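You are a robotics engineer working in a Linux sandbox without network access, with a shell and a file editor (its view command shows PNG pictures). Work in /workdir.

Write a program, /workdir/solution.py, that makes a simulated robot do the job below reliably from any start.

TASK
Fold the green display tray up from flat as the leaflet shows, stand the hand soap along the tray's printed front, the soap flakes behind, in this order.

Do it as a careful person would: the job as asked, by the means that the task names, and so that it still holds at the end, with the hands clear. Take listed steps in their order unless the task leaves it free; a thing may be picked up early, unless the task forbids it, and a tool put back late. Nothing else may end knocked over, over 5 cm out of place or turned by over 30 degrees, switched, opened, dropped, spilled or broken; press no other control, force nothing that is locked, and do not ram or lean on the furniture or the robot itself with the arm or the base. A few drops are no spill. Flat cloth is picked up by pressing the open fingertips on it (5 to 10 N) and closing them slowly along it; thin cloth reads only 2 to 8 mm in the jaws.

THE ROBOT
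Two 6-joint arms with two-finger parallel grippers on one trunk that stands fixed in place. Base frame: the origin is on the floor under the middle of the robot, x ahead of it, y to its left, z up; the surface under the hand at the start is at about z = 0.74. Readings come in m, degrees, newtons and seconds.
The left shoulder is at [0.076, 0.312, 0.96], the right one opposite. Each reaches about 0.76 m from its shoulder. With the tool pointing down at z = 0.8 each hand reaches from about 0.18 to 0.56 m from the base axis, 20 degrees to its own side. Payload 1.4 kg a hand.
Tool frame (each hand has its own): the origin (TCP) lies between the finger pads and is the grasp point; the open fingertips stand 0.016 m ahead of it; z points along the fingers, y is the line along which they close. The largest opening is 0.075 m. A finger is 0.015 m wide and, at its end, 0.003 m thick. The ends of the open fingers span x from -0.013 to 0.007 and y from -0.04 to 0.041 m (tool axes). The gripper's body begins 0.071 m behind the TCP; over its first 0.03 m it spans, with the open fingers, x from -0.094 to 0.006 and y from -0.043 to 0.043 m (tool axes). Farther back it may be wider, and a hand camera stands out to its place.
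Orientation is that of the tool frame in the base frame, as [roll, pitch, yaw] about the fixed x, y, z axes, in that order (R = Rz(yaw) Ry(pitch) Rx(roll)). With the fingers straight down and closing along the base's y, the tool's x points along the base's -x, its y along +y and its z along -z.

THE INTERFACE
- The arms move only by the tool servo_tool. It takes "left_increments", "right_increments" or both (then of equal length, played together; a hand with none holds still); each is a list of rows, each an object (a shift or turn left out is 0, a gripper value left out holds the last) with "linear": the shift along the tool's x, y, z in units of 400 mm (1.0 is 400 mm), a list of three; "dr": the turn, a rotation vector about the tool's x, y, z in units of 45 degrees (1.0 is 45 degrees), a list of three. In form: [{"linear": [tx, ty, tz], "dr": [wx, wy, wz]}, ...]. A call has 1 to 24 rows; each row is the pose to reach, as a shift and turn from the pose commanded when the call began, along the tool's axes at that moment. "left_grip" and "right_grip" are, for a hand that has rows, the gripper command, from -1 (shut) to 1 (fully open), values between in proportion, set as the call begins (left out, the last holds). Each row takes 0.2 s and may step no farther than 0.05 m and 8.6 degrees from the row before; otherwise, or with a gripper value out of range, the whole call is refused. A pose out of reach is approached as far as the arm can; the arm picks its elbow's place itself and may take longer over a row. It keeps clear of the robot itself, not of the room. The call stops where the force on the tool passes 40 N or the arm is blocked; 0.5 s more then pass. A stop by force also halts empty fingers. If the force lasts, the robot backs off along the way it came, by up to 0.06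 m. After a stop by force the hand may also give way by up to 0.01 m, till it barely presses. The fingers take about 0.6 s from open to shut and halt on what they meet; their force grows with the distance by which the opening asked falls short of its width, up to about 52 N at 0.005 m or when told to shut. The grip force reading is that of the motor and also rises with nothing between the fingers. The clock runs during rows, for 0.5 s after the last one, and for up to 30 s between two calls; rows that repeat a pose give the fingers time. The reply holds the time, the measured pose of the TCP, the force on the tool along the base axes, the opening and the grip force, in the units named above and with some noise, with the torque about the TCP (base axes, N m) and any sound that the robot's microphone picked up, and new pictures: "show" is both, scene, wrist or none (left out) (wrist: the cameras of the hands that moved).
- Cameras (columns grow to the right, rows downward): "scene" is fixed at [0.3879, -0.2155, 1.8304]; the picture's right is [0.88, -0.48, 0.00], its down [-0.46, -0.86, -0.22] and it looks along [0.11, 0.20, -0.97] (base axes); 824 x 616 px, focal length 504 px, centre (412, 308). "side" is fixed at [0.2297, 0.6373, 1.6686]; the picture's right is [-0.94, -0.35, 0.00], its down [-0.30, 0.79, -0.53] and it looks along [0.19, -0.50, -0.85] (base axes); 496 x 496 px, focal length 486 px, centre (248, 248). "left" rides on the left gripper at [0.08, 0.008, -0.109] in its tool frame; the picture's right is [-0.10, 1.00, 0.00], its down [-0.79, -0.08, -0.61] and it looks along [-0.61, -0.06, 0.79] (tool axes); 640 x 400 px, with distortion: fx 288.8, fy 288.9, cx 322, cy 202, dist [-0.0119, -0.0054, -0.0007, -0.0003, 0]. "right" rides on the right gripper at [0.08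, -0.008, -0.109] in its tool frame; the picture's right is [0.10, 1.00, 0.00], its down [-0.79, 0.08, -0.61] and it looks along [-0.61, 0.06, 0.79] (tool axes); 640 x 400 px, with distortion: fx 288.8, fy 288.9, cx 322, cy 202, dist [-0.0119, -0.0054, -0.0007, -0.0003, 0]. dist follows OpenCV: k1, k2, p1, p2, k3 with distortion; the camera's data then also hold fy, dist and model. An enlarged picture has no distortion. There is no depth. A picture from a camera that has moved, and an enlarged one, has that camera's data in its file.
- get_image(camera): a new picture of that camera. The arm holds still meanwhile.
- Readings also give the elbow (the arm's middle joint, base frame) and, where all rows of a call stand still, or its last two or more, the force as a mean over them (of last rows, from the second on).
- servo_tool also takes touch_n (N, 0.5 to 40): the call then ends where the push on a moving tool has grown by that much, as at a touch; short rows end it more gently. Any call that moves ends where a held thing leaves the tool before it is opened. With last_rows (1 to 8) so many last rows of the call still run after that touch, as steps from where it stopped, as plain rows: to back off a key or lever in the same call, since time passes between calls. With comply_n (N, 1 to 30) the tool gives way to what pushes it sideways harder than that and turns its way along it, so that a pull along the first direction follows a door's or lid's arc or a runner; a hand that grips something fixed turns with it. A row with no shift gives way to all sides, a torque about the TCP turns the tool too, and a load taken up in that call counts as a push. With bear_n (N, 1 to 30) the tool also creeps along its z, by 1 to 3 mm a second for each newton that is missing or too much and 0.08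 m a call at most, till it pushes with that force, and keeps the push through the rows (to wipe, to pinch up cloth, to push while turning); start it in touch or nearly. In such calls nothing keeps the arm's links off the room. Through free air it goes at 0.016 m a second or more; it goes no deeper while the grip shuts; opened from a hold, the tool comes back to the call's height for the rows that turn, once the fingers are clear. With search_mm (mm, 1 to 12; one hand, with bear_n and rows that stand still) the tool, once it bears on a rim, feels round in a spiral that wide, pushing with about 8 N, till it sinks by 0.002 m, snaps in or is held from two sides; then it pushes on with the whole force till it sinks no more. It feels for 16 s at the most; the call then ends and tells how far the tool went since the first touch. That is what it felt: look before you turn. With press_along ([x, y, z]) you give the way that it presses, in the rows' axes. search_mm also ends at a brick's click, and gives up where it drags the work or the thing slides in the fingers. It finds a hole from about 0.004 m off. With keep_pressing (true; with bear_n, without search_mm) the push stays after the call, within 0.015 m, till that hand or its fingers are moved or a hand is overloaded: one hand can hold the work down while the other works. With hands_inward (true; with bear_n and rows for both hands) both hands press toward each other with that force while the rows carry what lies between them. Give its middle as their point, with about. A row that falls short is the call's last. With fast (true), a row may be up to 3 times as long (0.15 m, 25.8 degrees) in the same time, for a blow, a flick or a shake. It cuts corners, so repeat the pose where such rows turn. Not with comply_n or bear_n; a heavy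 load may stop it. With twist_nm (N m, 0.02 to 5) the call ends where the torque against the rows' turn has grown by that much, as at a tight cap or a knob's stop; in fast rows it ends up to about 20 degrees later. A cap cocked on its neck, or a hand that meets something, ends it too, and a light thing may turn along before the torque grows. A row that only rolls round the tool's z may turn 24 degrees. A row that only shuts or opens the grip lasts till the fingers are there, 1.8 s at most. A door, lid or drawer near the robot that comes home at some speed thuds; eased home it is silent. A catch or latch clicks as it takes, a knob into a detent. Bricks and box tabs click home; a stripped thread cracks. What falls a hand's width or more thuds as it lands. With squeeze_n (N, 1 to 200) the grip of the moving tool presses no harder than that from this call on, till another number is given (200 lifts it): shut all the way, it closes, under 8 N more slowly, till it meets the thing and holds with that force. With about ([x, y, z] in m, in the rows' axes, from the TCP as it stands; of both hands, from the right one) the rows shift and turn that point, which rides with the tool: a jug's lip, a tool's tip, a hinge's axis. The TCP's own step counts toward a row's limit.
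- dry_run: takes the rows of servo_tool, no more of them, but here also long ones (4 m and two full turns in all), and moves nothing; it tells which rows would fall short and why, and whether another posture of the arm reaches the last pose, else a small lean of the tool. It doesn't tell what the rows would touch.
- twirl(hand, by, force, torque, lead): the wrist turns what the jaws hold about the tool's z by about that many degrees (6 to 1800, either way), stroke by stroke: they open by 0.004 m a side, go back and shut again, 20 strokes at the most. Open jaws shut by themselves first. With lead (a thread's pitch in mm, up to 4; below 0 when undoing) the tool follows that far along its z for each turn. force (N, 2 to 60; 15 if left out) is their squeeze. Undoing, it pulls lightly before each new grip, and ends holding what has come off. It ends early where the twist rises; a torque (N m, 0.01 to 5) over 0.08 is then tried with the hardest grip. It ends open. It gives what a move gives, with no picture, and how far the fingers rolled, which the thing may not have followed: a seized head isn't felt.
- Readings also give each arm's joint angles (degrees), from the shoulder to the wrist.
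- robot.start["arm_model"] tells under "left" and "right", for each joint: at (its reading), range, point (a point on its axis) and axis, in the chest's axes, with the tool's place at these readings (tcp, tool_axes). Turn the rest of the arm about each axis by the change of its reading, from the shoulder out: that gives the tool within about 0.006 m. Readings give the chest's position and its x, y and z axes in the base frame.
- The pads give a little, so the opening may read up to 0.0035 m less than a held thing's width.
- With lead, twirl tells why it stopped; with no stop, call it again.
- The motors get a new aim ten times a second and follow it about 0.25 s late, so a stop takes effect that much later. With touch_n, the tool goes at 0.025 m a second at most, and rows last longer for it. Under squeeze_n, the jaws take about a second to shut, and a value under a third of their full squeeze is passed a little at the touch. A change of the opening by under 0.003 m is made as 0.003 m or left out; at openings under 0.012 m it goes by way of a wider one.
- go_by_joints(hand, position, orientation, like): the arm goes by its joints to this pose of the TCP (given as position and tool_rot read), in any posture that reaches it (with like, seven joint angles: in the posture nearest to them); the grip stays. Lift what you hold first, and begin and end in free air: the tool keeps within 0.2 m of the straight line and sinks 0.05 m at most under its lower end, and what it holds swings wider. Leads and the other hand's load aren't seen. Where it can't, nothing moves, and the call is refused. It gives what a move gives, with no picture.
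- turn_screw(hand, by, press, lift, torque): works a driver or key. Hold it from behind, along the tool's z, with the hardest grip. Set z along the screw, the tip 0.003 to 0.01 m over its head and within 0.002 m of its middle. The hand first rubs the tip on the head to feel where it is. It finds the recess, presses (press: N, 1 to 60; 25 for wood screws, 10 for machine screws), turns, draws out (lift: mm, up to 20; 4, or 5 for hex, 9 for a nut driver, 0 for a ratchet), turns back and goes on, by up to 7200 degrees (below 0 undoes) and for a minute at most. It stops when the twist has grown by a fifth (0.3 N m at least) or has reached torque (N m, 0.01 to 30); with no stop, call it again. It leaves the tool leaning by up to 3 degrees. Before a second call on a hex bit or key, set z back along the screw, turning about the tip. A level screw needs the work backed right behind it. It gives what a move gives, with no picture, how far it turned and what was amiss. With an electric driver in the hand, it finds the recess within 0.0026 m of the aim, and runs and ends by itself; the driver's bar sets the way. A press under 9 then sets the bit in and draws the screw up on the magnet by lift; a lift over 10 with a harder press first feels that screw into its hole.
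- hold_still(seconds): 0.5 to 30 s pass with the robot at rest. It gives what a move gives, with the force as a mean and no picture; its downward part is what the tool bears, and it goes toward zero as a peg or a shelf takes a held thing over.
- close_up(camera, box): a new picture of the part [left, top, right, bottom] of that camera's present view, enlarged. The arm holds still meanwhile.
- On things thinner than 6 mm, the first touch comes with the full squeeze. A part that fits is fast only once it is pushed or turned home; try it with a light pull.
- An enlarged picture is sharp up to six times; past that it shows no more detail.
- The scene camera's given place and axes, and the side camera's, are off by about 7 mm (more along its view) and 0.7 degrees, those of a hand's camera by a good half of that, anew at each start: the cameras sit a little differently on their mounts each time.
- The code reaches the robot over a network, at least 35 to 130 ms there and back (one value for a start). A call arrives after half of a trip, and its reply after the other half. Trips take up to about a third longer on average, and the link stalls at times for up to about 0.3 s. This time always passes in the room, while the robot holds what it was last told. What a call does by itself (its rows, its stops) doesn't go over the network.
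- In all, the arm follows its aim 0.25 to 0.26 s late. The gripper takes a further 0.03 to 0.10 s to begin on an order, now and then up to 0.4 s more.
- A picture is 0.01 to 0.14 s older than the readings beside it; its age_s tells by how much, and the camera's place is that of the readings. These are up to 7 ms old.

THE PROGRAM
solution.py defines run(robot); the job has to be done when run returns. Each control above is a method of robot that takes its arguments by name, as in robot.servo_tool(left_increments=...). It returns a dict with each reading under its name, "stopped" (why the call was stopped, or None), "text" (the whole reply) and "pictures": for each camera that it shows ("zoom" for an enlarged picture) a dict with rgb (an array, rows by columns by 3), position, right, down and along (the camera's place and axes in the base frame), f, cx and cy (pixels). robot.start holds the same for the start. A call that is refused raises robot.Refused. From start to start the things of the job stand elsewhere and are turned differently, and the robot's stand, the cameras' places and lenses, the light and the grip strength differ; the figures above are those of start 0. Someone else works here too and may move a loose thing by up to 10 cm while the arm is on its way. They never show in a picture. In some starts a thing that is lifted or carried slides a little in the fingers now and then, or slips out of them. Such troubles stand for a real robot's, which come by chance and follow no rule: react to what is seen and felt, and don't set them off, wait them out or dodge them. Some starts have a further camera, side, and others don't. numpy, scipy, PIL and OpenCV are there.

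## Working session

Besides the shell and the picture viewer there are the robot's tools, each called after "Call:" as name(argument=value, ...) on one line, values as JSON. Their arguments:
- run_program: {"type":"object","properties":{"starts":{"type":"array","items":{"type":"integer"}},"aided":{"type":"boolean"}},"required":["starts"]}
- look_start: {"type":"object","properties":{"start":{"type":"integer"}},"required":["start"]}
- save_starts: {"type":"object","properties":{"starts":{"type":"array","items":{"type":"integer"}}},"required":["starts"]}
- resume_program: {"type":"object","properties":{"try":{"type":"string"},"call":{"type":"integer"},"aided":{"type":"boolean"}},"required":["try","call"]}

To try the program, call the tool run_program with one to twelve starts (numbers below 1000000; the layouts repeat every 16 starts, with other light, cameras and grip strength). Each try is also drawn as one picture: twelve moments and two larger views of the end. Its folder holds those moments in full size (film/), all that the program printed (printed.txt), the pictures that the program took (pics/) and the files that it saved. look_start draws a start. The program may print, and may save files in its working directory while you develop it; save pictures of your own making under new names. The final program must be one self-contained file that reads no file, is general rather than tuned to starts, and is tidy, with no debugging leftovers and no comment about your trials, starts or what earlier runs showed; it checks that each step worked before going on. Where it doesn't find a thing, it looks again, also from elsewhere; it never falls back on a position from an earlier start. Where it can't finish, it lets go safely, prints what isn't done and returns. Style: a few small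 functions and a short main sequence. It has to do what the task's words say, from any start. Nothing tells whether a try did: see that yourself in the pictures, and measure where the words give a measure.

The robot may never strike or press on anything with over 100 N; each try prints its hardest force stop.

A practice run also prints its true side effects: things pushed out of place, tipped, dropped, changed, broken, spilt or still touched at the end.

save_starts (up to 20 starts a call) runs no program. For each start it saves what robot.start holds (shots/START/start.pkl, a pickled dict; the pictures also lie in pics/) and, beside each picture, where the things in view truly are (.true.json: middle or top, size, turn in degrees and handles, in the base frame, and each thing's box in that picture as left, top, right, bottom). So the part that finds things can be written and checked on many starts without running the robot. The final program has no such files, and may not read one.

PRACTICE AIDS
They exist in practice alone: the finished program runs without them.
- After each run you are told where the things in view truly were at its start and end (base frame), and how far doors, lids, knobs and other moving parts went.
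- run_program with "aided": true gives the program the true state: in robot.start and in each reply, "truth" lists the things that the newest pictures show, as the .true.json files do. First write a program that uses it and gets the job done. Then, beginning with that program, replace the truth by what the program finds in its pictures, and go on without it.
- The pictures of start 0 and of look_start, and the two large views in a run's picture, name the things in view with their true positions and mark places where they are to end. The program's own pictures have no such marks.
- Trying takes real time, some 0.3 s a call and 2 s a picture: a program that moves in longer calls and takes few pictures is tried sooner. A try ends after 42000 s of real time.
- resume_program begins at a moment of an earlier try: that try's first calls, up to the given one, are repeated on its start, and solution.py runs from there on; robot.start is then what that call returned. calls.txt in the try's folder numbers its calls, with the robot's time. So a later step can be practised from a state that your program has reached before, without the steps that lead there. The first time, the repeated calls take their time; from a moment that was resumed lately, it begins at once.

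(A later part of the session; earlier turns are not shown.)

```bash
cd /workdir && cat src/c_vision.py src/d_arm.py
```

```text
# ---------------------------------------------------------------- pictures

class Picture:
    """A picture with its lens, its camera's pose and masks of the colours that matter."""

    def __init__(self, data):
        U, _, Vt = np.linalg.svd(np.c_[data['right'], data['down'], data['along']])
        given = pose(U @ Vt, data['position'])
        self.stand, self.nudge = lambda: given, np.zeros(6)
        self.f = np.array([data['f'], data.get('fy', data['f'])])
        self.centre = np.array([data['cx'], data['cy']]) - 0.5
        self.dist = np.array(data.get('dist', np.zeros(5)), float)
        rgb = np.asarray(data['rgb'], np.float32)
        few = rgb[::4, ::4].reshape(-1, 3)
        grey = few[(np.ptp(few, axis=1) < 0.22 * few.max(1)) & (few.max(1) > 60)]
        neutral = np.median(grey, 0) if len(grey) > 100 else np.full(3, 128, np.float32)
        r, g, b = cv2.split(cv2.GaussianBlur(rgb / neutral, (0, 0), 0.7))
        self.light = (r + g + b) / 3
        green = (2 * g - r - b) / (r + g + b + 0.25)
        warm = (r - b) / (r + g + b + 0.25) + 0.025 * (self.light - 1)
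        rough = cv2.morphologyEx(self.light, cv2.MORPH_GRADIENT, np.ones((3, 3))) > 0.1 * self.light
        self.levels = {'tray': 2 * g - r - b, 'soap': warm - 2 * np.maximum(green - 0.02, 0),
                       'flakes': -warm - np.maximum(green - 0.02, 0)}
        self.masks = {'tray': g - np.maximum(r, b) > 0.11 * (g + 0.06),
                      'soap': (warm > 0.025) & (green < 0.04) & (self.light > 0.3),
                      'flakes': (warm < np.where(self.light > 0.55, -0.028, -0.09)) & (green < 0.06),
                      'table': (np.hypot(warm, green) < 0.04) & (self.light > 0.5) & ~rough}
        self.blocked = np.zeros(g.shape, np.float32)

    @property
    def T(self):
        return nudged(self.stand(), self.nudge)

    def project(self, points):
        """Pixels of points given in the camera's frame."""
        xy = points[..., :2] / np.maximum(points[..., 2:], 0.005)
        x, y = np.clip(xy[..., 0], -2, 2), np.clip(xy[..., 1], -2, 2)
        r2 = np.minimum(x * x + y * y, 2.5)
        k1, k2, p1, p2, k3 = self.dist
        tangential = np.stack([2 * p1 * x * y + p2 * (r2 + 2 * x * x), p1 * (r2 + 2 * y * y) + 2 * p2 * x * y], -1)
        return (xy * (1 + r2 * (k1 + r2 * (k2 + r2 * k3)))[..., None] + tangential) * self.f + self.centre

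    def pixels(self, points):
        """Pixels of points given in the base frame."""
        return self.project(apply(inv(self.T), points))

    def rays(self, pixels):
        """Directions in the camera's frame that the pixels look along."""
        rays = np.c_[(pixels - self.centre) / self.f, np.ones(len(pixels))]
        for _ in range(3):
            rays[:, :2] -= (self.project(rays) - pixels) / self.f
        return rays

    def without(self, parts):
        """A copy in which whatever lies behind these convex parts counts as hidden."""
        picture = copy.copy(self)
        picture.blocked = self.blocked.copy()
        for part in parts:
            part = apply(inv(self.T), part)
            if (part[:, 2] > 0.01).sum() > 2:
                hull = cv2.convexHull(self.project(part[part[:, 2] > 0.01]).astype(np.int32))
                cv2.fillConvexPoly(picture.blocked, hull, 1)
        return picture

    def shows(self, kind, points):
        """How much of a colour shows at these points: 0 to 1, or NaN where they are hidden."""
        pixels = self.pixels(points)
        shown = sample(self.masks[kind], pixels)
        return np.where(sample(self.blocked, pixels, 1.0) > 0.01, np.nan, shown)


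def sample(image, pixels, border=0.0):
    grid = pixels.astype(np.float32).reshape(len(pixels), -1, 2)
    values = cv2.remap(image.astype(np.float32), grid[..., 0], grid[..., 1], cv2.INTER_LINEAR, borderValue=border)
    return values.reshape(pixels.shape[:-1])


def find_steps(picture, kind, pixels, normals, reach):
    """How far along each normal a colour ends (NaN where it doesn't), and which of the pixels are in view."""
    offsets = np.arange(-reach - 3, reach + 3.1, 0.5)
    lines = pixels[:, None] + normals[:, None] * offsets[:, None]
    level, mask = sample(picture.levels[kind], lines), sample(picture.masks[kind], lines)
    hidden = sample(picture.blocked, lines, 1.0) > 0.01
    drop = level[:, 3:-9] + level[:, 4:-8] - level[:, 8:-4] - level[:, 9:-3]
    valid = (mask[:, :-12] > 0.9) & (np.minimum(mask[:, 10:-2], mask[:, 12:]) < 0.1)
    valid &= ~(hidden[:, :-12] | hidden[:, 6:-6] | hidden[:, 12:])
    in_view, offsets = ~hidden[:, len(offsets) // 2], offsets[6:-6]
    score = np.where(valid, drop, 0) * (1 - 0.5 * np.abs(offsets) / reach)
    near = np.clip(score.argmax(1), 2, len(offsets) - 3)[:, None] + np.arange(-2, 3)
    weight = np.maximum(np.take_along_axis(drop, near, 1), 1e-6) ** 2
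    found = (weight * offsets[near]).sum(1) / weight.sum(1)
    return np.where((score.max(1) > 0) & in_view, found, np.nan), in_view


def match(picture, thing, reach):
    """A function that gives by how many pixels a thing's outline misses the edges found near it now."""
    points, normals = thing.outline(picture)
    if not len(normals):
        return lambda: np.zeros(0), 0
    pixels = picture.pixels(points())
    found, in_view = find_steps(picture, thing.kind, pixels, normals, reach)
    seen = pixels + normals * found[:, None]
    return lambda: ((picture.pixels(points()) - seen) * normals).sum(1)[np.isfinite(found)], in_view.sum()


class Unknowns:
    """Arrays that a fit may change in place, each with the spread by which it may be off (0 where it is known)."""

    def __init__(self, *pairs):
        self.slots = [(array, k, spread) for array, spreads in pairs
                      for k, spread in enumerate(np.broadcast_to(spreads, len(array))) if spread]
        self.start = [array[k] for array, k, _ in self.slots]
        self.x = np.zeros(len(self.slots))

    def set(self, x):
        """Put each one x spreads from where it started."""
        for (array, k, spread), start, value in zip(self.slots, self.start, x):
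            array[k] = start + spread * value


def fit(sightings, unknowns, reaches):
    """Fit the outlines of (picture, thing) pairs to the edges seen; tells what share of them then matches."""
    x = unknowns.x

    def errors(x):
        unknowns.set(x)
        return np.concatenate([error() for error, _ in matches])

    for reach in reaches:
        matches = [match(picture, thing, reach) for picture, thing in sightings]
        for _ in range(3):
            r = errors(x)
            J = np.stack([errors(x + d) - r for d in np.eye(len(x)) * 1e-3], 1) * 1e3
            scale = max(0.8, reach / 3)
            w = 1 / (1 + (r / scale) ** 2) ** 2 / (1.5 + scale / 4) ** 2
            x -= np.linalg.solve(J.T @ (J * w[:, None]) + np.eye(len(x)), J.T @ (w * r) + x)
        unknowns.set(x)
    return (np.abs(errors(x)) < reaches[-1] / 2).sum() / max(sum(expected for _, expected in matches), 30)


def search(thing, pictures, unknowns):
    """Change the unknowns, in ever finer steps, so that a thing's faces cover its colour best."""
    votes = [cv2.resize((2 * picture.masks[thing.kind] - 1.0) * (1 - picture.blocked), None, fx=0.25, fy=0.25,
                        interpolation=cv2.INTER_AREA) for picture in pictures]

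    def cover(x):
        unknowns.set(x)
        faces, total = thing.faces(), -2 * x @ x
        for picture, vote in zip(pictures, votes):
            canvas = np.zeros(vote.shape, np.uint8)
            for face in picture.pixels(faces):
                cv2.fillConvexPoly(canvas, (face * 4 - 6).astype(np.int32), 1, shift=4)
            total += vote[canvas > 0].sum()
        return total

    x = unknowns.x
    best = cover(x)
    for step in (1, 0.5, 0.25, 0.12, 0.06):
        while True:
            before = best
            for d in np.r_[np.eye(len(x)), -np.eye(len(x))] * step:
                score = cover(x + d)
                if score > best:
                    best, x[:] = score, x + d
            if best == before:
                break
    return cover(x)


def chain_outline(picture, corners, path, count):
    """Points and pixel normals along edges (pairs of indices into corners()) that run clockwise in the picture."""
    first, second = np.repeat(path, count, 0).T
    share = np.tile((np.arange(count) + 0.5) / count, len(path))[:, None]
    along = picture.pixels(corners()[second]) - picture.pixels(corners()[first])
    normals = along[:, ::-1] * (1, -1) / (np.linalg.norm(along, axis=1, keepdims=True) + 1e-9)

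    def points():
        at = corners()
        return at[first] * (1 - share) + at[second] * share
    return points, normals


# ---------------------------------------------------------------- the arms

DOWN = np.diag([-1.0, 1.0, -1.0])
OPEN, TIP = 0.075, 0.016
CLEAR = 0.19    # height of the tool over the table at which it passes over the boxes
JOINTS = [0, 1, 3, 4, 5, 6]
NEUTRAL, ASIDE = np.array([(0.0, 20, 82, 78, 90, 0), (-75, 20, 82, 78, 90, 0)])
STIFFNESS = np.radians([70, 70, 70, 10, 10, 10])    # N m for each degree that a joint trails its command
SLACK = np.array([0.3, 1.15, 0.75, 0.7, 0.8, 0.8])  # degrees by which friction holds a joint back


def hand_parts(width):
    """Convex parts of the hand, as points in the tool frame: the two fingers, the body, the camera and the wrist."""
    finger = np.array([(6, 0, 16), (6, 4, 16), (-9, 0, 16), (-9, 4, 16), (-22, 0, 0), (-22, 7, 0), (6, 27, -52),
                       (6, 0, -72), (6, 27, -72), (-60, 0, -45), (-94, 0, -58), (-94, 24, -72)]) / 1000
    blocks = [cuboid((-94, 12), (-45, 45), (-62, -105)), cuboid((55, 105), (-28, 28), (-95, -135)),
              cuboid((-85, 5), (-42, 42), (-105, -225))]
    return [(finger + width / 2 * Y) * (1, s, 1) for s in SIGNS] + [block / 1000 for block in blocks]


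class Arm:
    """One arm. Poses are true ones: `offset` holds what the joints' readings are off by, as last seen."""

    contact = TIP * Z   # where on the tool it pushes

    def __init__(self, robot, side):
        name = 'left' if side > 0 else 'right'
        self.robot, self.name, self.side = robot, name, side
        model = robot.start['arm_model'][name]
        chest = pose(np.array(robot.start['chest axes']).T, robot.start['chest position'])
        self.zero, self.limits = np.array(model['at'])[JOINTS], np.array(model['range'])[JOINTS]
        self.points = apply(chest, np.array(model['point'])[JOINTS])
        self.axes = np.array([unit(a) for a in np.array(model['axis'])[JOINTS] @ chest[:3, :3].T])
        U, _, Vt = np.linalg.svd(np.array(model['tool_axes']).T)
        self.tool = chest @ pose(U @ Vt, model['tcp'])
        self.offset, self.usual_offset, self.slack = np.zeros(6), np.zeros(6), np.array([SLACK, SLACK])
        self.read(robot.start)
        self.mount = inv(self.chain(self.reading)[0]) @ Picture(robot.start['pictures'][name]).T
        self.mount_error, self.load, self.clicks = np.zeros(6), 0, 0
        self.forget_command()

    # kinematics

    def chain(self, q):
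        """The tool's pose and the joints' points and axes at these joint angles."""
        T, points, axes = np.eye(4), [], []
        for point, axis, turn in zip(self.points, self.axes, q - self.zero):
            points.append(T[:3, :3] @ point + T[:3, 3])
            axes.append(T[:3, :3] @ axis)
            R = rot(axis, turn)
            T = T @ pose(R, point - R @ point)
        return T @ self.tool, np.array(points), np.array(axes)

    def solve(self, T, q, rounds=40, margin=1.0, lever=0.2):
        """Joint angles near q for a tool pose, and the distance by which they miss it (turns count by `lever`)."""
        low, high = self.limits[:, 0] + margin, self.limits[:, 1] - margin
        for _ in range(rounds):
            at, points, axes = self.chain(q)
            error = np.r_[T[:3, 3] - at[:3, 3], lever * cv2.Rodrigues(T[:3, :3] @ at[:3, :3].T)[0].ravel()]
            J = np.r_[np.cross(axes, at[:3, 3] - points).T, lever * axes.T]
            for _ in range(2):
                step = np.degrees(J.T @ np.linalg.solve(J @ J.T + 1e-4 * np.eye(6), error))
                J = J * ~((q <= low) & (step < 0) | (q >= high) & (step > 0))
            if np.abs(step).max() < 0.005:
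                break
            q = np.clip(q + step * min(1, 25 / np.abs(step).max()), low, high)
        return q, np.linalg.norm(error)

    def posture(self, T, **options):
        return self.solve(T, NEUTRAL, 80, margin=3, **options)

    def parts(self, q=None, width=None):
        """Convex parts of the hand and the forearm, where they are or would be."""
        T, points, _ = self.chain(self.q if q is None else q)
        forearm = (points[[2, 3], None] + cuboid(*[(-0.035, 0.035)] * 3)).reshape(-1, 3)
        return [apply(T, part) for part in hand_parts(width or self.width)] + [forearm]

    @property
    def q(self):
        return self.reading + self.offset

    @property
    def T(self):
        return self.chain(self.q)[0]

    @property
    def target(self):
        return self.chain(self.aim + self.offset)[0]

    @property
    def lag(self):
        return apply(self.T, TIP * Z) - apply(self.target, TIP * Z)

    # commands

    def read(self, reply):
        turn = Rotation.from_euler('xyz', reply[self.name + '_tool_rot'], degrees=True).as_matrix()
        angles = np.array(reply[self.name + '_joint angles'])[JOINTS]
        self.reading = self.solve(pose(turn, reply[self.name + '_position']), angles, margin=-3)[0]
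        self.width = reply[self.name + '_grip_width']
        self.force = np.array(reply[self.name + '_contact_force'])
        self.reply = reply

    def forget_command(self):
        self.aim, self.commanded = self.reading, self.chain(self.reading)[0]
        self.heading, self.push = np.zeros(6), np.zeros(3)

    def get_in_step(self):
        """In free air, give the arm a known commanded pose, which the rows are relative to."""
        T = self.chain(self.reading)[0]
        self.read(self.robot.go_by_joints(
            hand=self.name, position=T[:3, 3].tolist(), like=np.insert(self.reading, 2, 0).tolist(),
            orientation=Rotation.from_matrix(T[:3, :3]).as_euler('xyz', degrees=True).tolist()))
        self.forget_command()
        self.commanded = T

    def push_again(self, reply):
        """A stop of either arm slackens both: go on pushing as before."""
        T, push = self.target, self.push
        self.read(reply)
        self.forget_command()
        if push.any():
            self.glide((T, push))

    def command(self, q, push):
        """The pose to command so that the soft arm comes to joint angles q and pushes with this force."""
        aim = q - self.offset
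        self.heading = np.clip(self.heading + (aim - self.aim) / 0.1, -1, 1)
        self.aim, self.push = aim, push
        T, points, axes = self.chain(aim)
        torque = np.cross(axes, apply(T, self.contact) - points) @ (push + self.load * Z)
        lead = aim + np.where(self.heading > 0, *self.slack) * self.heading + torque / STIFFNESS
        return self.chain(np.clip(lead, self.limits[:, 0] + 0.3, self.limits[:, 1] - 0.3))[0]

    def play(self, steps, hold=1, grip=None, **options):
        """Run through (joint angles, push) steps, and stay at the last for `hold` rows."""
        rows = [self.commanded]
        for T in [self.command(q, push) for q, push in steps]:
            n = int(np.ceil((apart(rows[-1], T) / (0.048, 8.3)).max() + 1e-9))
            rows += [blend(rows[-1], T, (k + 1) / n) for k in range(n)]
        rows = rows[1:] + rows[-1:] * hold
        if grip is not None:
            options[self.name + '_grip'] = float(np.clip(2 * grip / OPEN - 1, -1, 1))
        for k in range(0, len(rows), 24):
            shifts = [inv(self.commanded) @ T for T in rows[k:k + 24]]
            options[self.name + '_increments'] = [
                {'linear': (D[:3, 3] / 0.4).tolist(), 'dr': (np.degrees(rotvec(D[:3, :3])) / 45).tolist()}
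                for D in shifts]
            self.read(self.robot.servo_tool(**options))
            self.clicks += sum(line.count('click') for line in self.reply['text'].splitlines() if 'heard' in line)
            if self.reply['stopped']:
                return self.stopped(steps, hold, options)
            if 'out of reach' in self.reply['text']:
                note('SHORT', self.name, [l[50:200] for l in self.reply['text'].split('\n') if 'out of reach' in l])
                self.get_in_step()
                raise Trouble(f'the {self.name} arm fell short of a pose')
            self.commanded = rows[k:k + 24][-1]

    def stopped(self, steps, hold, options):
        """Go on where a stop only tells that the card has moved in the jaws."""
        why = self.reply['stopped']
        note('STOP', why[:110])
        self.forget_command()
        self.other.push_again(self.reply)
        if self.load or 'left the tool' not in why:
            raise Trouble(why)
        done = np.argmin([np.abs(q - self.q).sum() for q, _ in steps])
        self.play(steps[done:], hold, **options)

    def glide(self, *stops, push=None, pace=(0.02, 6), **options):
        """Move the tool in straight lines through poses, or (pose, push) pairs; with none, stay in place."""
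        q, T0, push0, steps = self.aim + self.offset, self.target, self.push, []
        for stop in stops or [self.target]:
            T, push1 = stop if isinstance(stop, tuple) else (stop, push0 if push is None else push)
            push1 = np.zeros(3) + push1
            n = int(np.ceil(max((apart(T0, T) / pace).max(), np.linalg.norm(push1 - push0) / 6, 0.1) - 1e-6))
            for k in range(1, n + 1):
                q, miss = self.solve(blend(T0, T, k / n), q)
                if miss > 0.004:
                    raise Trouble(f'the {self.name} arm cannot reach that far')
                steps.append((q, push0 + (push1 - push0) * k / n))
            T0, push0 = T, push1
        self.play(steps, **options)

    def swing(self, *postures, **options):
        """Move by the joints."""
        start, steps = self.aim + self.offset, []
        for q in postures:
            n = 1 + int(np.abs(q - start).max() / 7)
            steps += [(start + (q - start) * k / n, np.zeros(3)) for k in range(1, n + 1)]
            start = q
        self.play(steps, **options)

    def lifted(self, q, height):
        """Postures that take the tool straight up to a height, tilting it where it cannot keep its direction."""
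        T = self.chain(q)[0]
        postures = [q]
        for z in np.linspace(T[2, 3], max(T[2, 3], TABLE + height), 5)[1:]:
            postures.append(self.solve(raised(T, z - T[2, 3]), postures[-1], lever=0.03, margin=3)[0])
        return postures

    def travel(self, q, height=CLEAR, **options):
        """Go up, over everything on the table and down to a posture."""
        up, down = self.lifted(self.aim + self.offset, height), self.lifted(q, height)[::-1]
        over = [self.lifted(up[-1] + (down[0] - up[-1]) * s, height)[-1] for s in (0.25, 0.5, 0.75)]
        self.swing(*up[1:], *over, *down, **options)

    def go(self, T, height=CLEAR, **options):
        self.travel(self.posture(T, lever=0.05)[0], height, **options)

    def settle(self, T=None, within=0.001):
        """Take out what the tool, in free air, stands off its target by."""
        if T is not None:
            self.glide(T)
        for _ in range(3):
            lag = self.aim - self.reading
            self.slack += 0.6 * np.clip(lag, -0.6, 0.6) * [1 * (self.heading > 0.9), -1 * (self.heading < -0.9)]
            self.slack = np.clip(self.slack, 0.3 * SLACK, 1.8 * SLACK)
            if np.linalg.norm(self.lag) < within:
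                break
            self.heading = np.where(np.abs(lag) > 0.2 * SLACK, np.sign(lag), self.heading)
            self.glide(hold=0)

    # its camera

    @property
    def eye(self):
        return nudged(self.mount, self.mount_error)

    def picture(self, data=None):
        picture, reading = Picture(data or self.robot.get_image(camera=self.name)['pictures'][self.name]), self.reading
        picture.stand, picture.width = lambda: self.chain(reading + self.offset)[0] @ self.eye, self.width
        return picture
```

```bash
cd /workdir && cat src/e_tray.py src/f_look.py
```

```text
# ---------------------------------------------------------------- the things

class Tray:
    """Where the tray was seen (x, y, yaw), its hinge angles, and the angles that the last work should have left."""

    kind = 'tray'

    def __init__(self, place):
        self.place, self.angles = np.array(place, float), np.zeros(len(FLAPS))
        self.hoped, self.front = {}, None

    @property
    def T(self):
        return on_table(*self.place)

    def __getitem__(self, flap):
        return self.angles[FLAPS.index(flap)]

    def faces(self):
        return np.array([apply(P, corners) for P, corners in zip(self.T @ panel_poses(self.angles), CORNERS)])

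    def corners(self):
        return self.faces().reshape(-1, 3)

    def outline(self, picture):
        """The rim points of the green faces that show against something else, and their pixel normals."""
        poses = inv(picture.T) @ self.T @ panel_poses(self.angles)
        facing = -np.sign((poses[:, :3, 2] * poses[:, :3, 3]).sum(1)) * CARD / 2
        flat = np.c_[RIM[:, :2], facing[RIM_PANEL], np.ones(len(RIM))]

        def seen(shift):
            return np.einsum('nij,nj->ni', poses[RIM_PANEL, :3], flat + np.c_[shift, np.zeros((len(RIM), 2))])

        def green(pixels):
            rays, hit = picture.rays(pixels), np.zeros(len(pixels), bool)
            for k, (P, corners) in enumerate(zip(poses, CORNERS)):
                eye, local = inv(P)[:3, 3], rays @ P[:3, :3]
                depth = (facing[k] - eye[2]) / (local[:, 2] + 1e-12)
                at = eye[:2] + depth[:, None] * local[:, :2]
                holes = [inside(slot, at) for slot in SLOTS] if k == 0 else [False]
                hit |= inside(corners[:, :2], at) & (depth > 0) & ~np.any(holes, 0)
            return hit

        out = 1e-4 * RIM[:, 2:]
        pixels = picture.project(seen(0 * out))
        normals = (picture.project(seen(out[:, ::-1] * (1, -1))) - pixels)[:, ::-1] * (1, -1)
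        normals /= np.linalg.norm(normals, axis=1, keepdims=True) + 1e-12
        normals *= np.sign(((picture.project(seen(out)) - pixels) * normals).sum(1))[:, None]
        keep = ((seen(0 * out)[:, 2] > 0.03) & ~green(pixels + normals) & ~green(pixels + 3 * normals)
                & green(pixels - 3 * normals))
        return lambda: np.einsum('nij,nj->ni', (self.T @ panel_poses(self.angles))[RIM_PANEL[keep], :3],
                                 flat[keep]), normals[keep]


SIZES = {'soap': np.array([0.062, 0.052, 0.080]), 'flakes': np.array([0.094, 0.056, 0.125])}
COUNTS = {'soap': 3, 'flakes': 2}


class Box:
    """A box's kind and the pose of its middle, which rides with its holder: a hand, the tray or nothing."""

    def __init__(self, kind, T):
        self.kind, self.size = kind, SIZES[kind]
        self.holder, self.base, self.shift = None, T, np.zeros(6)

    @property
    def local(self):
        return self.base @ nudged(np.eye(4), self.shift)

    @property
    def T(self):
        return self.holder.T @ self.local if self.holder else self.local

    def give_to(self, holder, T=None):
        T = self.T if T is None else T
        self.holder, self.base, self.shift = holder, inv(holder.T) @ T if holder else T, np.zeros(6)

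    def corners(self):
        return apply(self.T, cuboid(*[(-0.5, 0.5)] * 3) * self.size)

    def outline(self, picture):
        hull = cv2.convexHull(picture.pixels(self.corners()).astype(np.float32), returnPoints=False).ravel()
        return chain_outline(picture, self.corners, np.c_[hull, np.roll(hull, -1)], 14)


def standing(kind, x, y, yaw):
    return raised(on_table(x, y, yaw), SIZES[kind][2] / 2)


class Fingers:
    """The outline of a hand's fingers, which shows where its camera truly sits."""

    kind = 'fingers'
    PROFILE = np.array([(5, 22.8, -46), (5, 15.5, -28.7), (5, 8.3, -11.4), (5, 5.9, 2.1), (5, 3.5, 15.7),
                        (5, 0.6, 15.7), (-7.5, 0.9, 16), (-21.1, 0.9, 0), (-33.8, 0.9, -20)]) / 1000

    def __init__(self, arm):
        self.arm = arm

    def outline(self, picture):
        corners = np.vstack([(self.PROFILE + picture.width / 2 * Y) * (1, s, 1) for s in SIGNS])
        n = len(self.PROFILE)
        path = [(k + 1, k) for k in range(n - 1)] + [(n + k, n + k + 1) for k in range(n - 1)]

        def placed():
            return apply(picture.T @ inv(self.arm.eye), corners)

        finger = np.median(sample(picture.light, picture.pixels(placed()[[1, n + 1]] * 0.6 + placed()[[8, n + 8]] * 0.4)))
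        picture.levels[self.kind], picture.masks[self.kind] = -picture.light, picture.light < 1.4 * finger + 0.08
        return chain_outline(picture, placed, path, 6)


# ---------------------------------------------------------------- looking

CELL = 0.005
GRID = np.stack(np.broadcast_arrays(np.arange(0.1, 0.85, CELL)[:, None], np.arange(-0.7, 0.7, CELL), TABLE), -1)
WOBBLE = np.repeat([0.15, 0.7], 3)   # degrees by which the joints' offsets change from posture to posture


class World:
    """The two arms, by their sides, and all that has been seen of the things on the table."""

    def __init__(self, robot):
        self.robot, self.arms = robot, {side: Arm(robot, side) for side in SIGNS}
        for side, arm in self.arms.items():
            arm.other = self.arms[-side]
        self.tray, self.boxes = Tray((0.42, 0, 0)), []
        self.scene_nudge, self.room, self.edge, self.looks = np.zeros(6), None, None, 0

    def things_but(self, box):
        return [self.tray] + [other for other in self.boxes if other is not box]

    def loose_boxes(self):
        return [box for box in self.boxes if not box.holder]


def cells(points):
    """Rows and columns of the grid under these points."""
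    index = np.round((points - GRID[0, 0])[..., :2] / CELL).astype(int)
    return tuple(np.clip(index, 0, np.array(GRID.shape[:2]) - 1).T)


def smooth(image, radius):
    disc = cv2.getStructuringElement(cv2.MORPH_ELLIPSE, (2 * round(radius / CELL) + 1,) * 2).astype(np.float32)
    return cv2.filter2D(image.astype(np.float32), -1, disc / disc.sum())


def depth_in(mask):
    """How far each cell lies inside a region of the grid."""
    return cv2.distanceTransform(np.pad(mask.astype(np.uint8), 1), cv2.DIST_L2, 5)[1:-1, 1:-1] * CELL


def aim_camera(arm, point, facing, tilt, distance):
    """Put the hand's camera at a distance from a point, toward an azimuth on the arm's side and tilted from above."""
    toward = rot(Z, facing * arm.side) @ X
    R = rot(np.cross(Z, toward), tilt - 18) @ np.c_[toward, np.cross(toward, Z), -Z]
    eye = point + distance * (sind(tilt) * toward + cosd(tilt) * Z)
    T = pose(R, eye - R @ arm.eye[:3, 3])
    T[:3, 3] = np.clip(T[:3, 3], (0.25, -0.6, TABLE + CLEAR), (0.52, 0.6, 2))
    arm.go(T, grip=OPEN, squeeze_n=200)


def snap(arm):
    return arm.picture().without(arm.parts()[:3] + arm.other.parts())


def scene_picture(world):
    picture = Picture(world.robot.get_image(camera='scene')['pictures']['scene'])
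    picture.nudge = world.scene_nudge
    return picture.without(world.arms[1].parts() + world.arms[-1].parts())


def standing_parts(world):
    return [face for face in world.tray.faces() if face[:, 2].max() > TABLE + 0.02]


def sighting(world, picture, thing):
    """A thing and a picture in which whatever may cover its outline counts as hidden."""
    def nearer(part):
        return np.linalg.norm(part.mean(0) - picture.T[:3, 3]) < np.linalg.norm((thing.T - picture.T)[:3, 3])

    parts = [box.corners() for box in world.boxes if box is not thing
             and (thing.kind in ('tray', box.kind) or nearer(box.corners()))]
    if thing.kind != 'tray':
        parts += filter(nearer, standing_parts(world))
    return picture.without(parts), thing


def overview(world):
    """Pictures of the whole table, from the fixed camera and from the hands, each time from other places."""
    world.looks += 1
    for arm in world.arms.values():
        arm.offset[:] = arm.usual_offset
        arm.travel(ASIDE, 0.21, grip=OPEN, squeeze_n=200)
    pictures = [scene_picture(world)]
    for arm in world.arms.values():
        for y, facing in ((0.42, 170), (0.25, 110)):
            aim_camera(arm, np.array([0.45, y * arm.side, TABLE]), facing + 15 * (world.looks % 3 - 1), 25, 0.42)
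            pictures.append(snap(arm))
    return pictures


# the tray

def search_tray(world, pictures):
    """Look for the tray all over the middle of the table."""
    tray, guesses = world.tray, []
    for y, turn in itertools.product((0, 0.15, -0.15), (0, 60, -60)):
        guess = copy.deepcopy(tray)
        guess.place[:] = 0.42, y, tray.place[2] + turn
        guesses.append((search(guess, pictures, Unknowns((guess.place, (0.05, 0.05, 25)))), guess.place))
    place = max(guesses, key=lambda guess: guess[0])[1]
    tray.place[:] = *place[:2], tray.place[2] + wrap(place[2] - tray.place[2], 180)


def calibrate(world, scene):
    """Find from several views of the blank and of the fingers what the cameras' and joints' readings are off by."""
    tray, views = world.tray, []
    for arm in world.arms.values():
        own = []
        for y, *view in ((0.05, 60, 35, 0.38), (0.08, 100, 22, 0.33), (0.03, 140, 40, 0.4), (0, 100, 45, 0.42)):
            aim_camera(arm, tray.T[:3, 3] + y * arm.side * Y, *view)
            own.append(arm.picture())
        arm.mount_error[:], arm.offset[:] = 0, 0
        fit([(picture, Fingers(arm)) for picture in own], Unknowns((arm.mount_error, np.repeat([0.004, 0.4], 3))),
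            (30, 20, 10, 5, 3))
        own = [picture.without(apply(picture.T @ inv(arm.eye), part) for part in hand_parts(OPEN)[:3]) for picture in own]
        unknowns = Unknowns((arm.offset, (1, 0.5, 0.6, 2, 2, 2)))
        search(tray, own, unknowns)
        fit([sighting(world, picture, tray) for picture in own], unknowns, (20, 10, 5))
        views += own
    unknowns = Unknowns((tray.place, (0.02, 0.02, 2)), (scene.nudge, np.repeat([0.007, 0.7], 3)),
                        *[(arm.offset, (1, 0.5, 0.5, 2, 2, 2)) for arm in world.arms.values()],
                        *[(picture.nudge, np.repeat([0.001, 0.2], 3)) for picture in views])
    share = fit([sighting(world, picture, tray) for picture in views + [scene]], unknowns, (8, 4, 3))
    note('calibrated', round(share, 2), *[arm.offset.round(1) for arm in world.arms.values()])
    if share < 0.75:
        unknowns.set(0 * unknowns.x)
        raise Trouble('the views of the blank do not agree')
    for arm in world.arms.values():
        arm.usual_offset = arm.offset.copy()
    return views


def track_tray(world, pictures):
    """Find how the last work has left the tray; tells whether it is seen well."""
    tray, guesses = world.tray, []
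    change = np.array([tray.hoped.get(flap, angle) for flap, angle in zip(FLAPS, tray.angles)]) - tray.angles
    doubt = np.array([6 + abs(turn) / 5 if flap in tray.hoped else 0 for flap, turn in zip(FLAPS, change)])
    pictures = [sighting(world, picture, tray)[0] for picture in pictures]
    for share in (1, 0.5, 0) if tray.hoped else (1,):
        guess = copy.deepcopy(tray)
        guess.angles += change * share
        search(guess, pictures, Unknowns((guess.place, (0.02, 0.02, 6)), (guess.angles, doubt)))
        unknowns = Unknowns((guess.place, (0.005, 0.005, 2)), (guess.angles, 2 + doubt / 2),
                            *[(picture.nudge, np.repeat([0.001, 0.2], 3)) for picture in pictures])
        guesses.append((fit([(picture, guess) for picture in pictures], unknowns, (8, 5, 3)) + 0.02 * share, guess))
        for picture in pictures:
            picture.nudge[:] = 0
    score, guess = max(guesses, key=lambda guess: guess[0])
    note('  tracked', [round(g[0], 2) for g in guesses])
    if score > 0.7:
        tray.place, tray.angles, tray.hoped = guess.place, guess.angles, {}
    return score > 0.7


def printed_share(tray, side, picture):
    """How much of a wall's outer face is not green, or NaN where the picture does not show that face."""
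    wall = tray.T @ panel_poses(tray.angles)[1 + FLAPS.index(('wall', side))]
    if -unit(apply(inv(wall), picture.T[:3, 3]) - side * HALF_WIDTH * X)[2] < 0.2:
        return np.nan
    points = cuboid(side * (HALF_WIDTH + np.arange(0.009, 0.044, 0.001)), np.arange(-0.09, 0.09, 0.001), [-CARD / 2])
    green = picture.shows('tray', apply(wall, points))
    return 1 - np.nanmean(green) if np.isfinite(green).mean() > 0.7 else np.nan


def find_front(world):
    """Look at both long walls from outside: the printed one is the front."""
    world.looks += 1
    printed = {side: [] for side in SIGNS}
    for arm, side in itertools.product(world.arms.values(), SIGNS):
        outward = wrap(world.tray.place[2] + 90 - 90 * side) * arm.side
        if 0 < outward < 180:
            aim_camera(arm, world.tray.T[:3, 3], np.clip(outward, 75, 140) + 8 * (world.looks % 3 - 1), 50, 0.36)
            printed[side].append(printed_share(world.tray, side, peek(world, arm, world.tray)))
    shares = {side: np.nanmax(printed[side] + [0]) for side in SIGNS}
    front = max(shares, key=shares.get)
    note('  print', printed)
    if shares[front] > 0.02 + 2 * shares[-front]:
        world.tray.front = front


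# the boxes and the table

def seen_share(kind, points, pictures):
    shown = np.array([picture.shows(kind, at) for picture in pictures for at in points])
    return np.nansum(shown, 0), np.isfinite(shown).sum(0)


def find_boxes(world, pictures):
    """Add the boxes that are missing: where their colour shows from all sides and their outline fits."""
    for kind, count in COUNTS.items():
        known = [box.corners() for box in world.boxes] + standing_parts(world)
        shown, seen = seen_share(kind, [GRID + SIZES[kind][2] * h * Z for h in (0.15, 0.6, 1)],
                                 [picture.without(known) for picture in pictures])
        likely, found = smooth(shown, 0.02) / (smooth(seen, 0.02) + 0.5), []
        while sum(box.kind == kind for box in world.boxes) < count and likely.max() > 0.6:
            spot = GRID.reshape(-1, 3)[likely.argmax()]
            likely[np.linalg.norm(GRID - spot, axis=-1) < SIZES[kind][1] - 0.004] = 0
            found.append(Box(kind, standing(kind, *spot[:2], 0)))
            world.boxes.append(found[-1])
        for box in found * 2:
            fit_box(world, box, pictures)


def fit_box(world, box, pictures):
    start, guesses = box.T, []
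    for turn in range(0, 180, 30):
        box.give_to(None, start @ pose(rot(Z, turn)))
        sightings = [sighting(world, picture, box) for picture in pictures]
        guesses.append((fit(sightings, Unknowns((box.shift, sliding(0.008, 15))), (10, 6, 4)), box.T))
    note('  box', box.kind, [round(g[0], 2) for g in guesses])
    box.give_to(None, max(guesses, key=lambda guess: guess[0])[1])


def sliding(distance, degrees):
    return distance, distance, 0, 0, 0, degrees


def still_there(world, box, pictures):
    top = apply(box.T, cuboid(*[np.linspace(-0.3, 0.3, 5)] * 2, [0.5]) * box.size)
    shown, seen = seen_share(box.kind, [top], [sighting(world, picture, box)[0] for picture in pictures])
    return shown.sum() >= 0.7 * seen.sum() - 5


def map_table(world, pictures):
    """Find how far each spot is from the table's edges and from the leaflet, and where its near edge runs."""
    pictures = [picture.without(box.corners() for box in world.boxes) for picture in pictures]
    (plain, seen), (green, _) = (seen_share(kind, [GRID], pictures) for kind in ('table', 'tray'))
    for box in world.boxes:
        under = gaps(GRID, box) < 0.01
        plain[under] = seen[under] = 1
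    plain = smooth(plain + green, 0.015) > 0.75 * smooth(seen, 0.015)
    outlines = cv2.findContours(plain.astype(np.uint8), cv2.RETR_EXTERNAL, cv2.CHAIN_APPROX_NONE)[0]
    table = cv2.fillPoly(np.zeros(plain.shape, np.uint8), [max(outlines, key=cv2.contourArea)], 1)
    world.room = depth_in(table)
    world.edge = GRID[np.argmax(table[:, np.abs(GRID[0, :, 1]) < 0.4].mean(1) > 0.7), 0, 0]


# keeping up

def explore(world):
    """Find the blank, the boxes and the table, and learn the robot's own errors."""
    pictures = overview(world)
    search_tray(world, pictures)
    fit([(pictures[0], world.tray)], Unknowns((world.tray.place, (0.01, 0.01, 3))), (10, 6, 3))
    pictures += calibrate(world, pictures[0])
    world.boxes = []
    find_boxes(world, pictures)
    map_table(world, pictures)


def survey(world):
    """With both hands clear, look the tray and the boxes over; what is not where it was is looked for everywhere."""
    for _ in range(3):
        for arm in world.arms.values():
            arm.offset[:] = arm.usual_offset
            aim_camera(arm, world.tray.T[:3, 3], 100, 45, 0.42)
        pictures = [snap(arm) for arm in world.arms.values()]
        if track_tray(world, pictures):
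            break
        search_tray(world, overview(world))
    else:
        raise Trouble('the tray cannot be made out')
    pictures.append(scene_picture(world))
    world.boxes = [box for box in world.boxes if still_there(world, box, pictures)]
    for _ in range(3):
        if len(world.boxes) < sum(COUNTS.values()):
            find_boxes(world, pictures + overview(world))


def peek(world, arm, *things):
    """Check from near by that things are where they were, and take up the small errors that show."""
    arm.offset[:] = arm.usual_offset
    picture, pairs = snap(arm), [(arm.offset, WOBBLE)]
    for thing in things:
        if thing is world.tray:
            pairs += [(thing.place, (0.003, 0.003, 1)), (thing.angles, 2)]
        else:
            pairs += [(thing.shift, (0.004, 0.002, 0.004, 2, 6, 2) if thing.holder is arm else sliding(0.008, 8))]
    unknowns = Unknowns(*pairs)
    share = fit([sighting(world, picture, thing) for thing in things], unknowns, (32, 16, 8, 5))
    if share < 0.6:
        unknowns.set(0 * unknowns.x)
        world.boxes = [box for box in world.boxes if box not in things or box.holder is arm]
        raise Trouble(f'the {things[0].kind} is not where it was')
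    return picture
```

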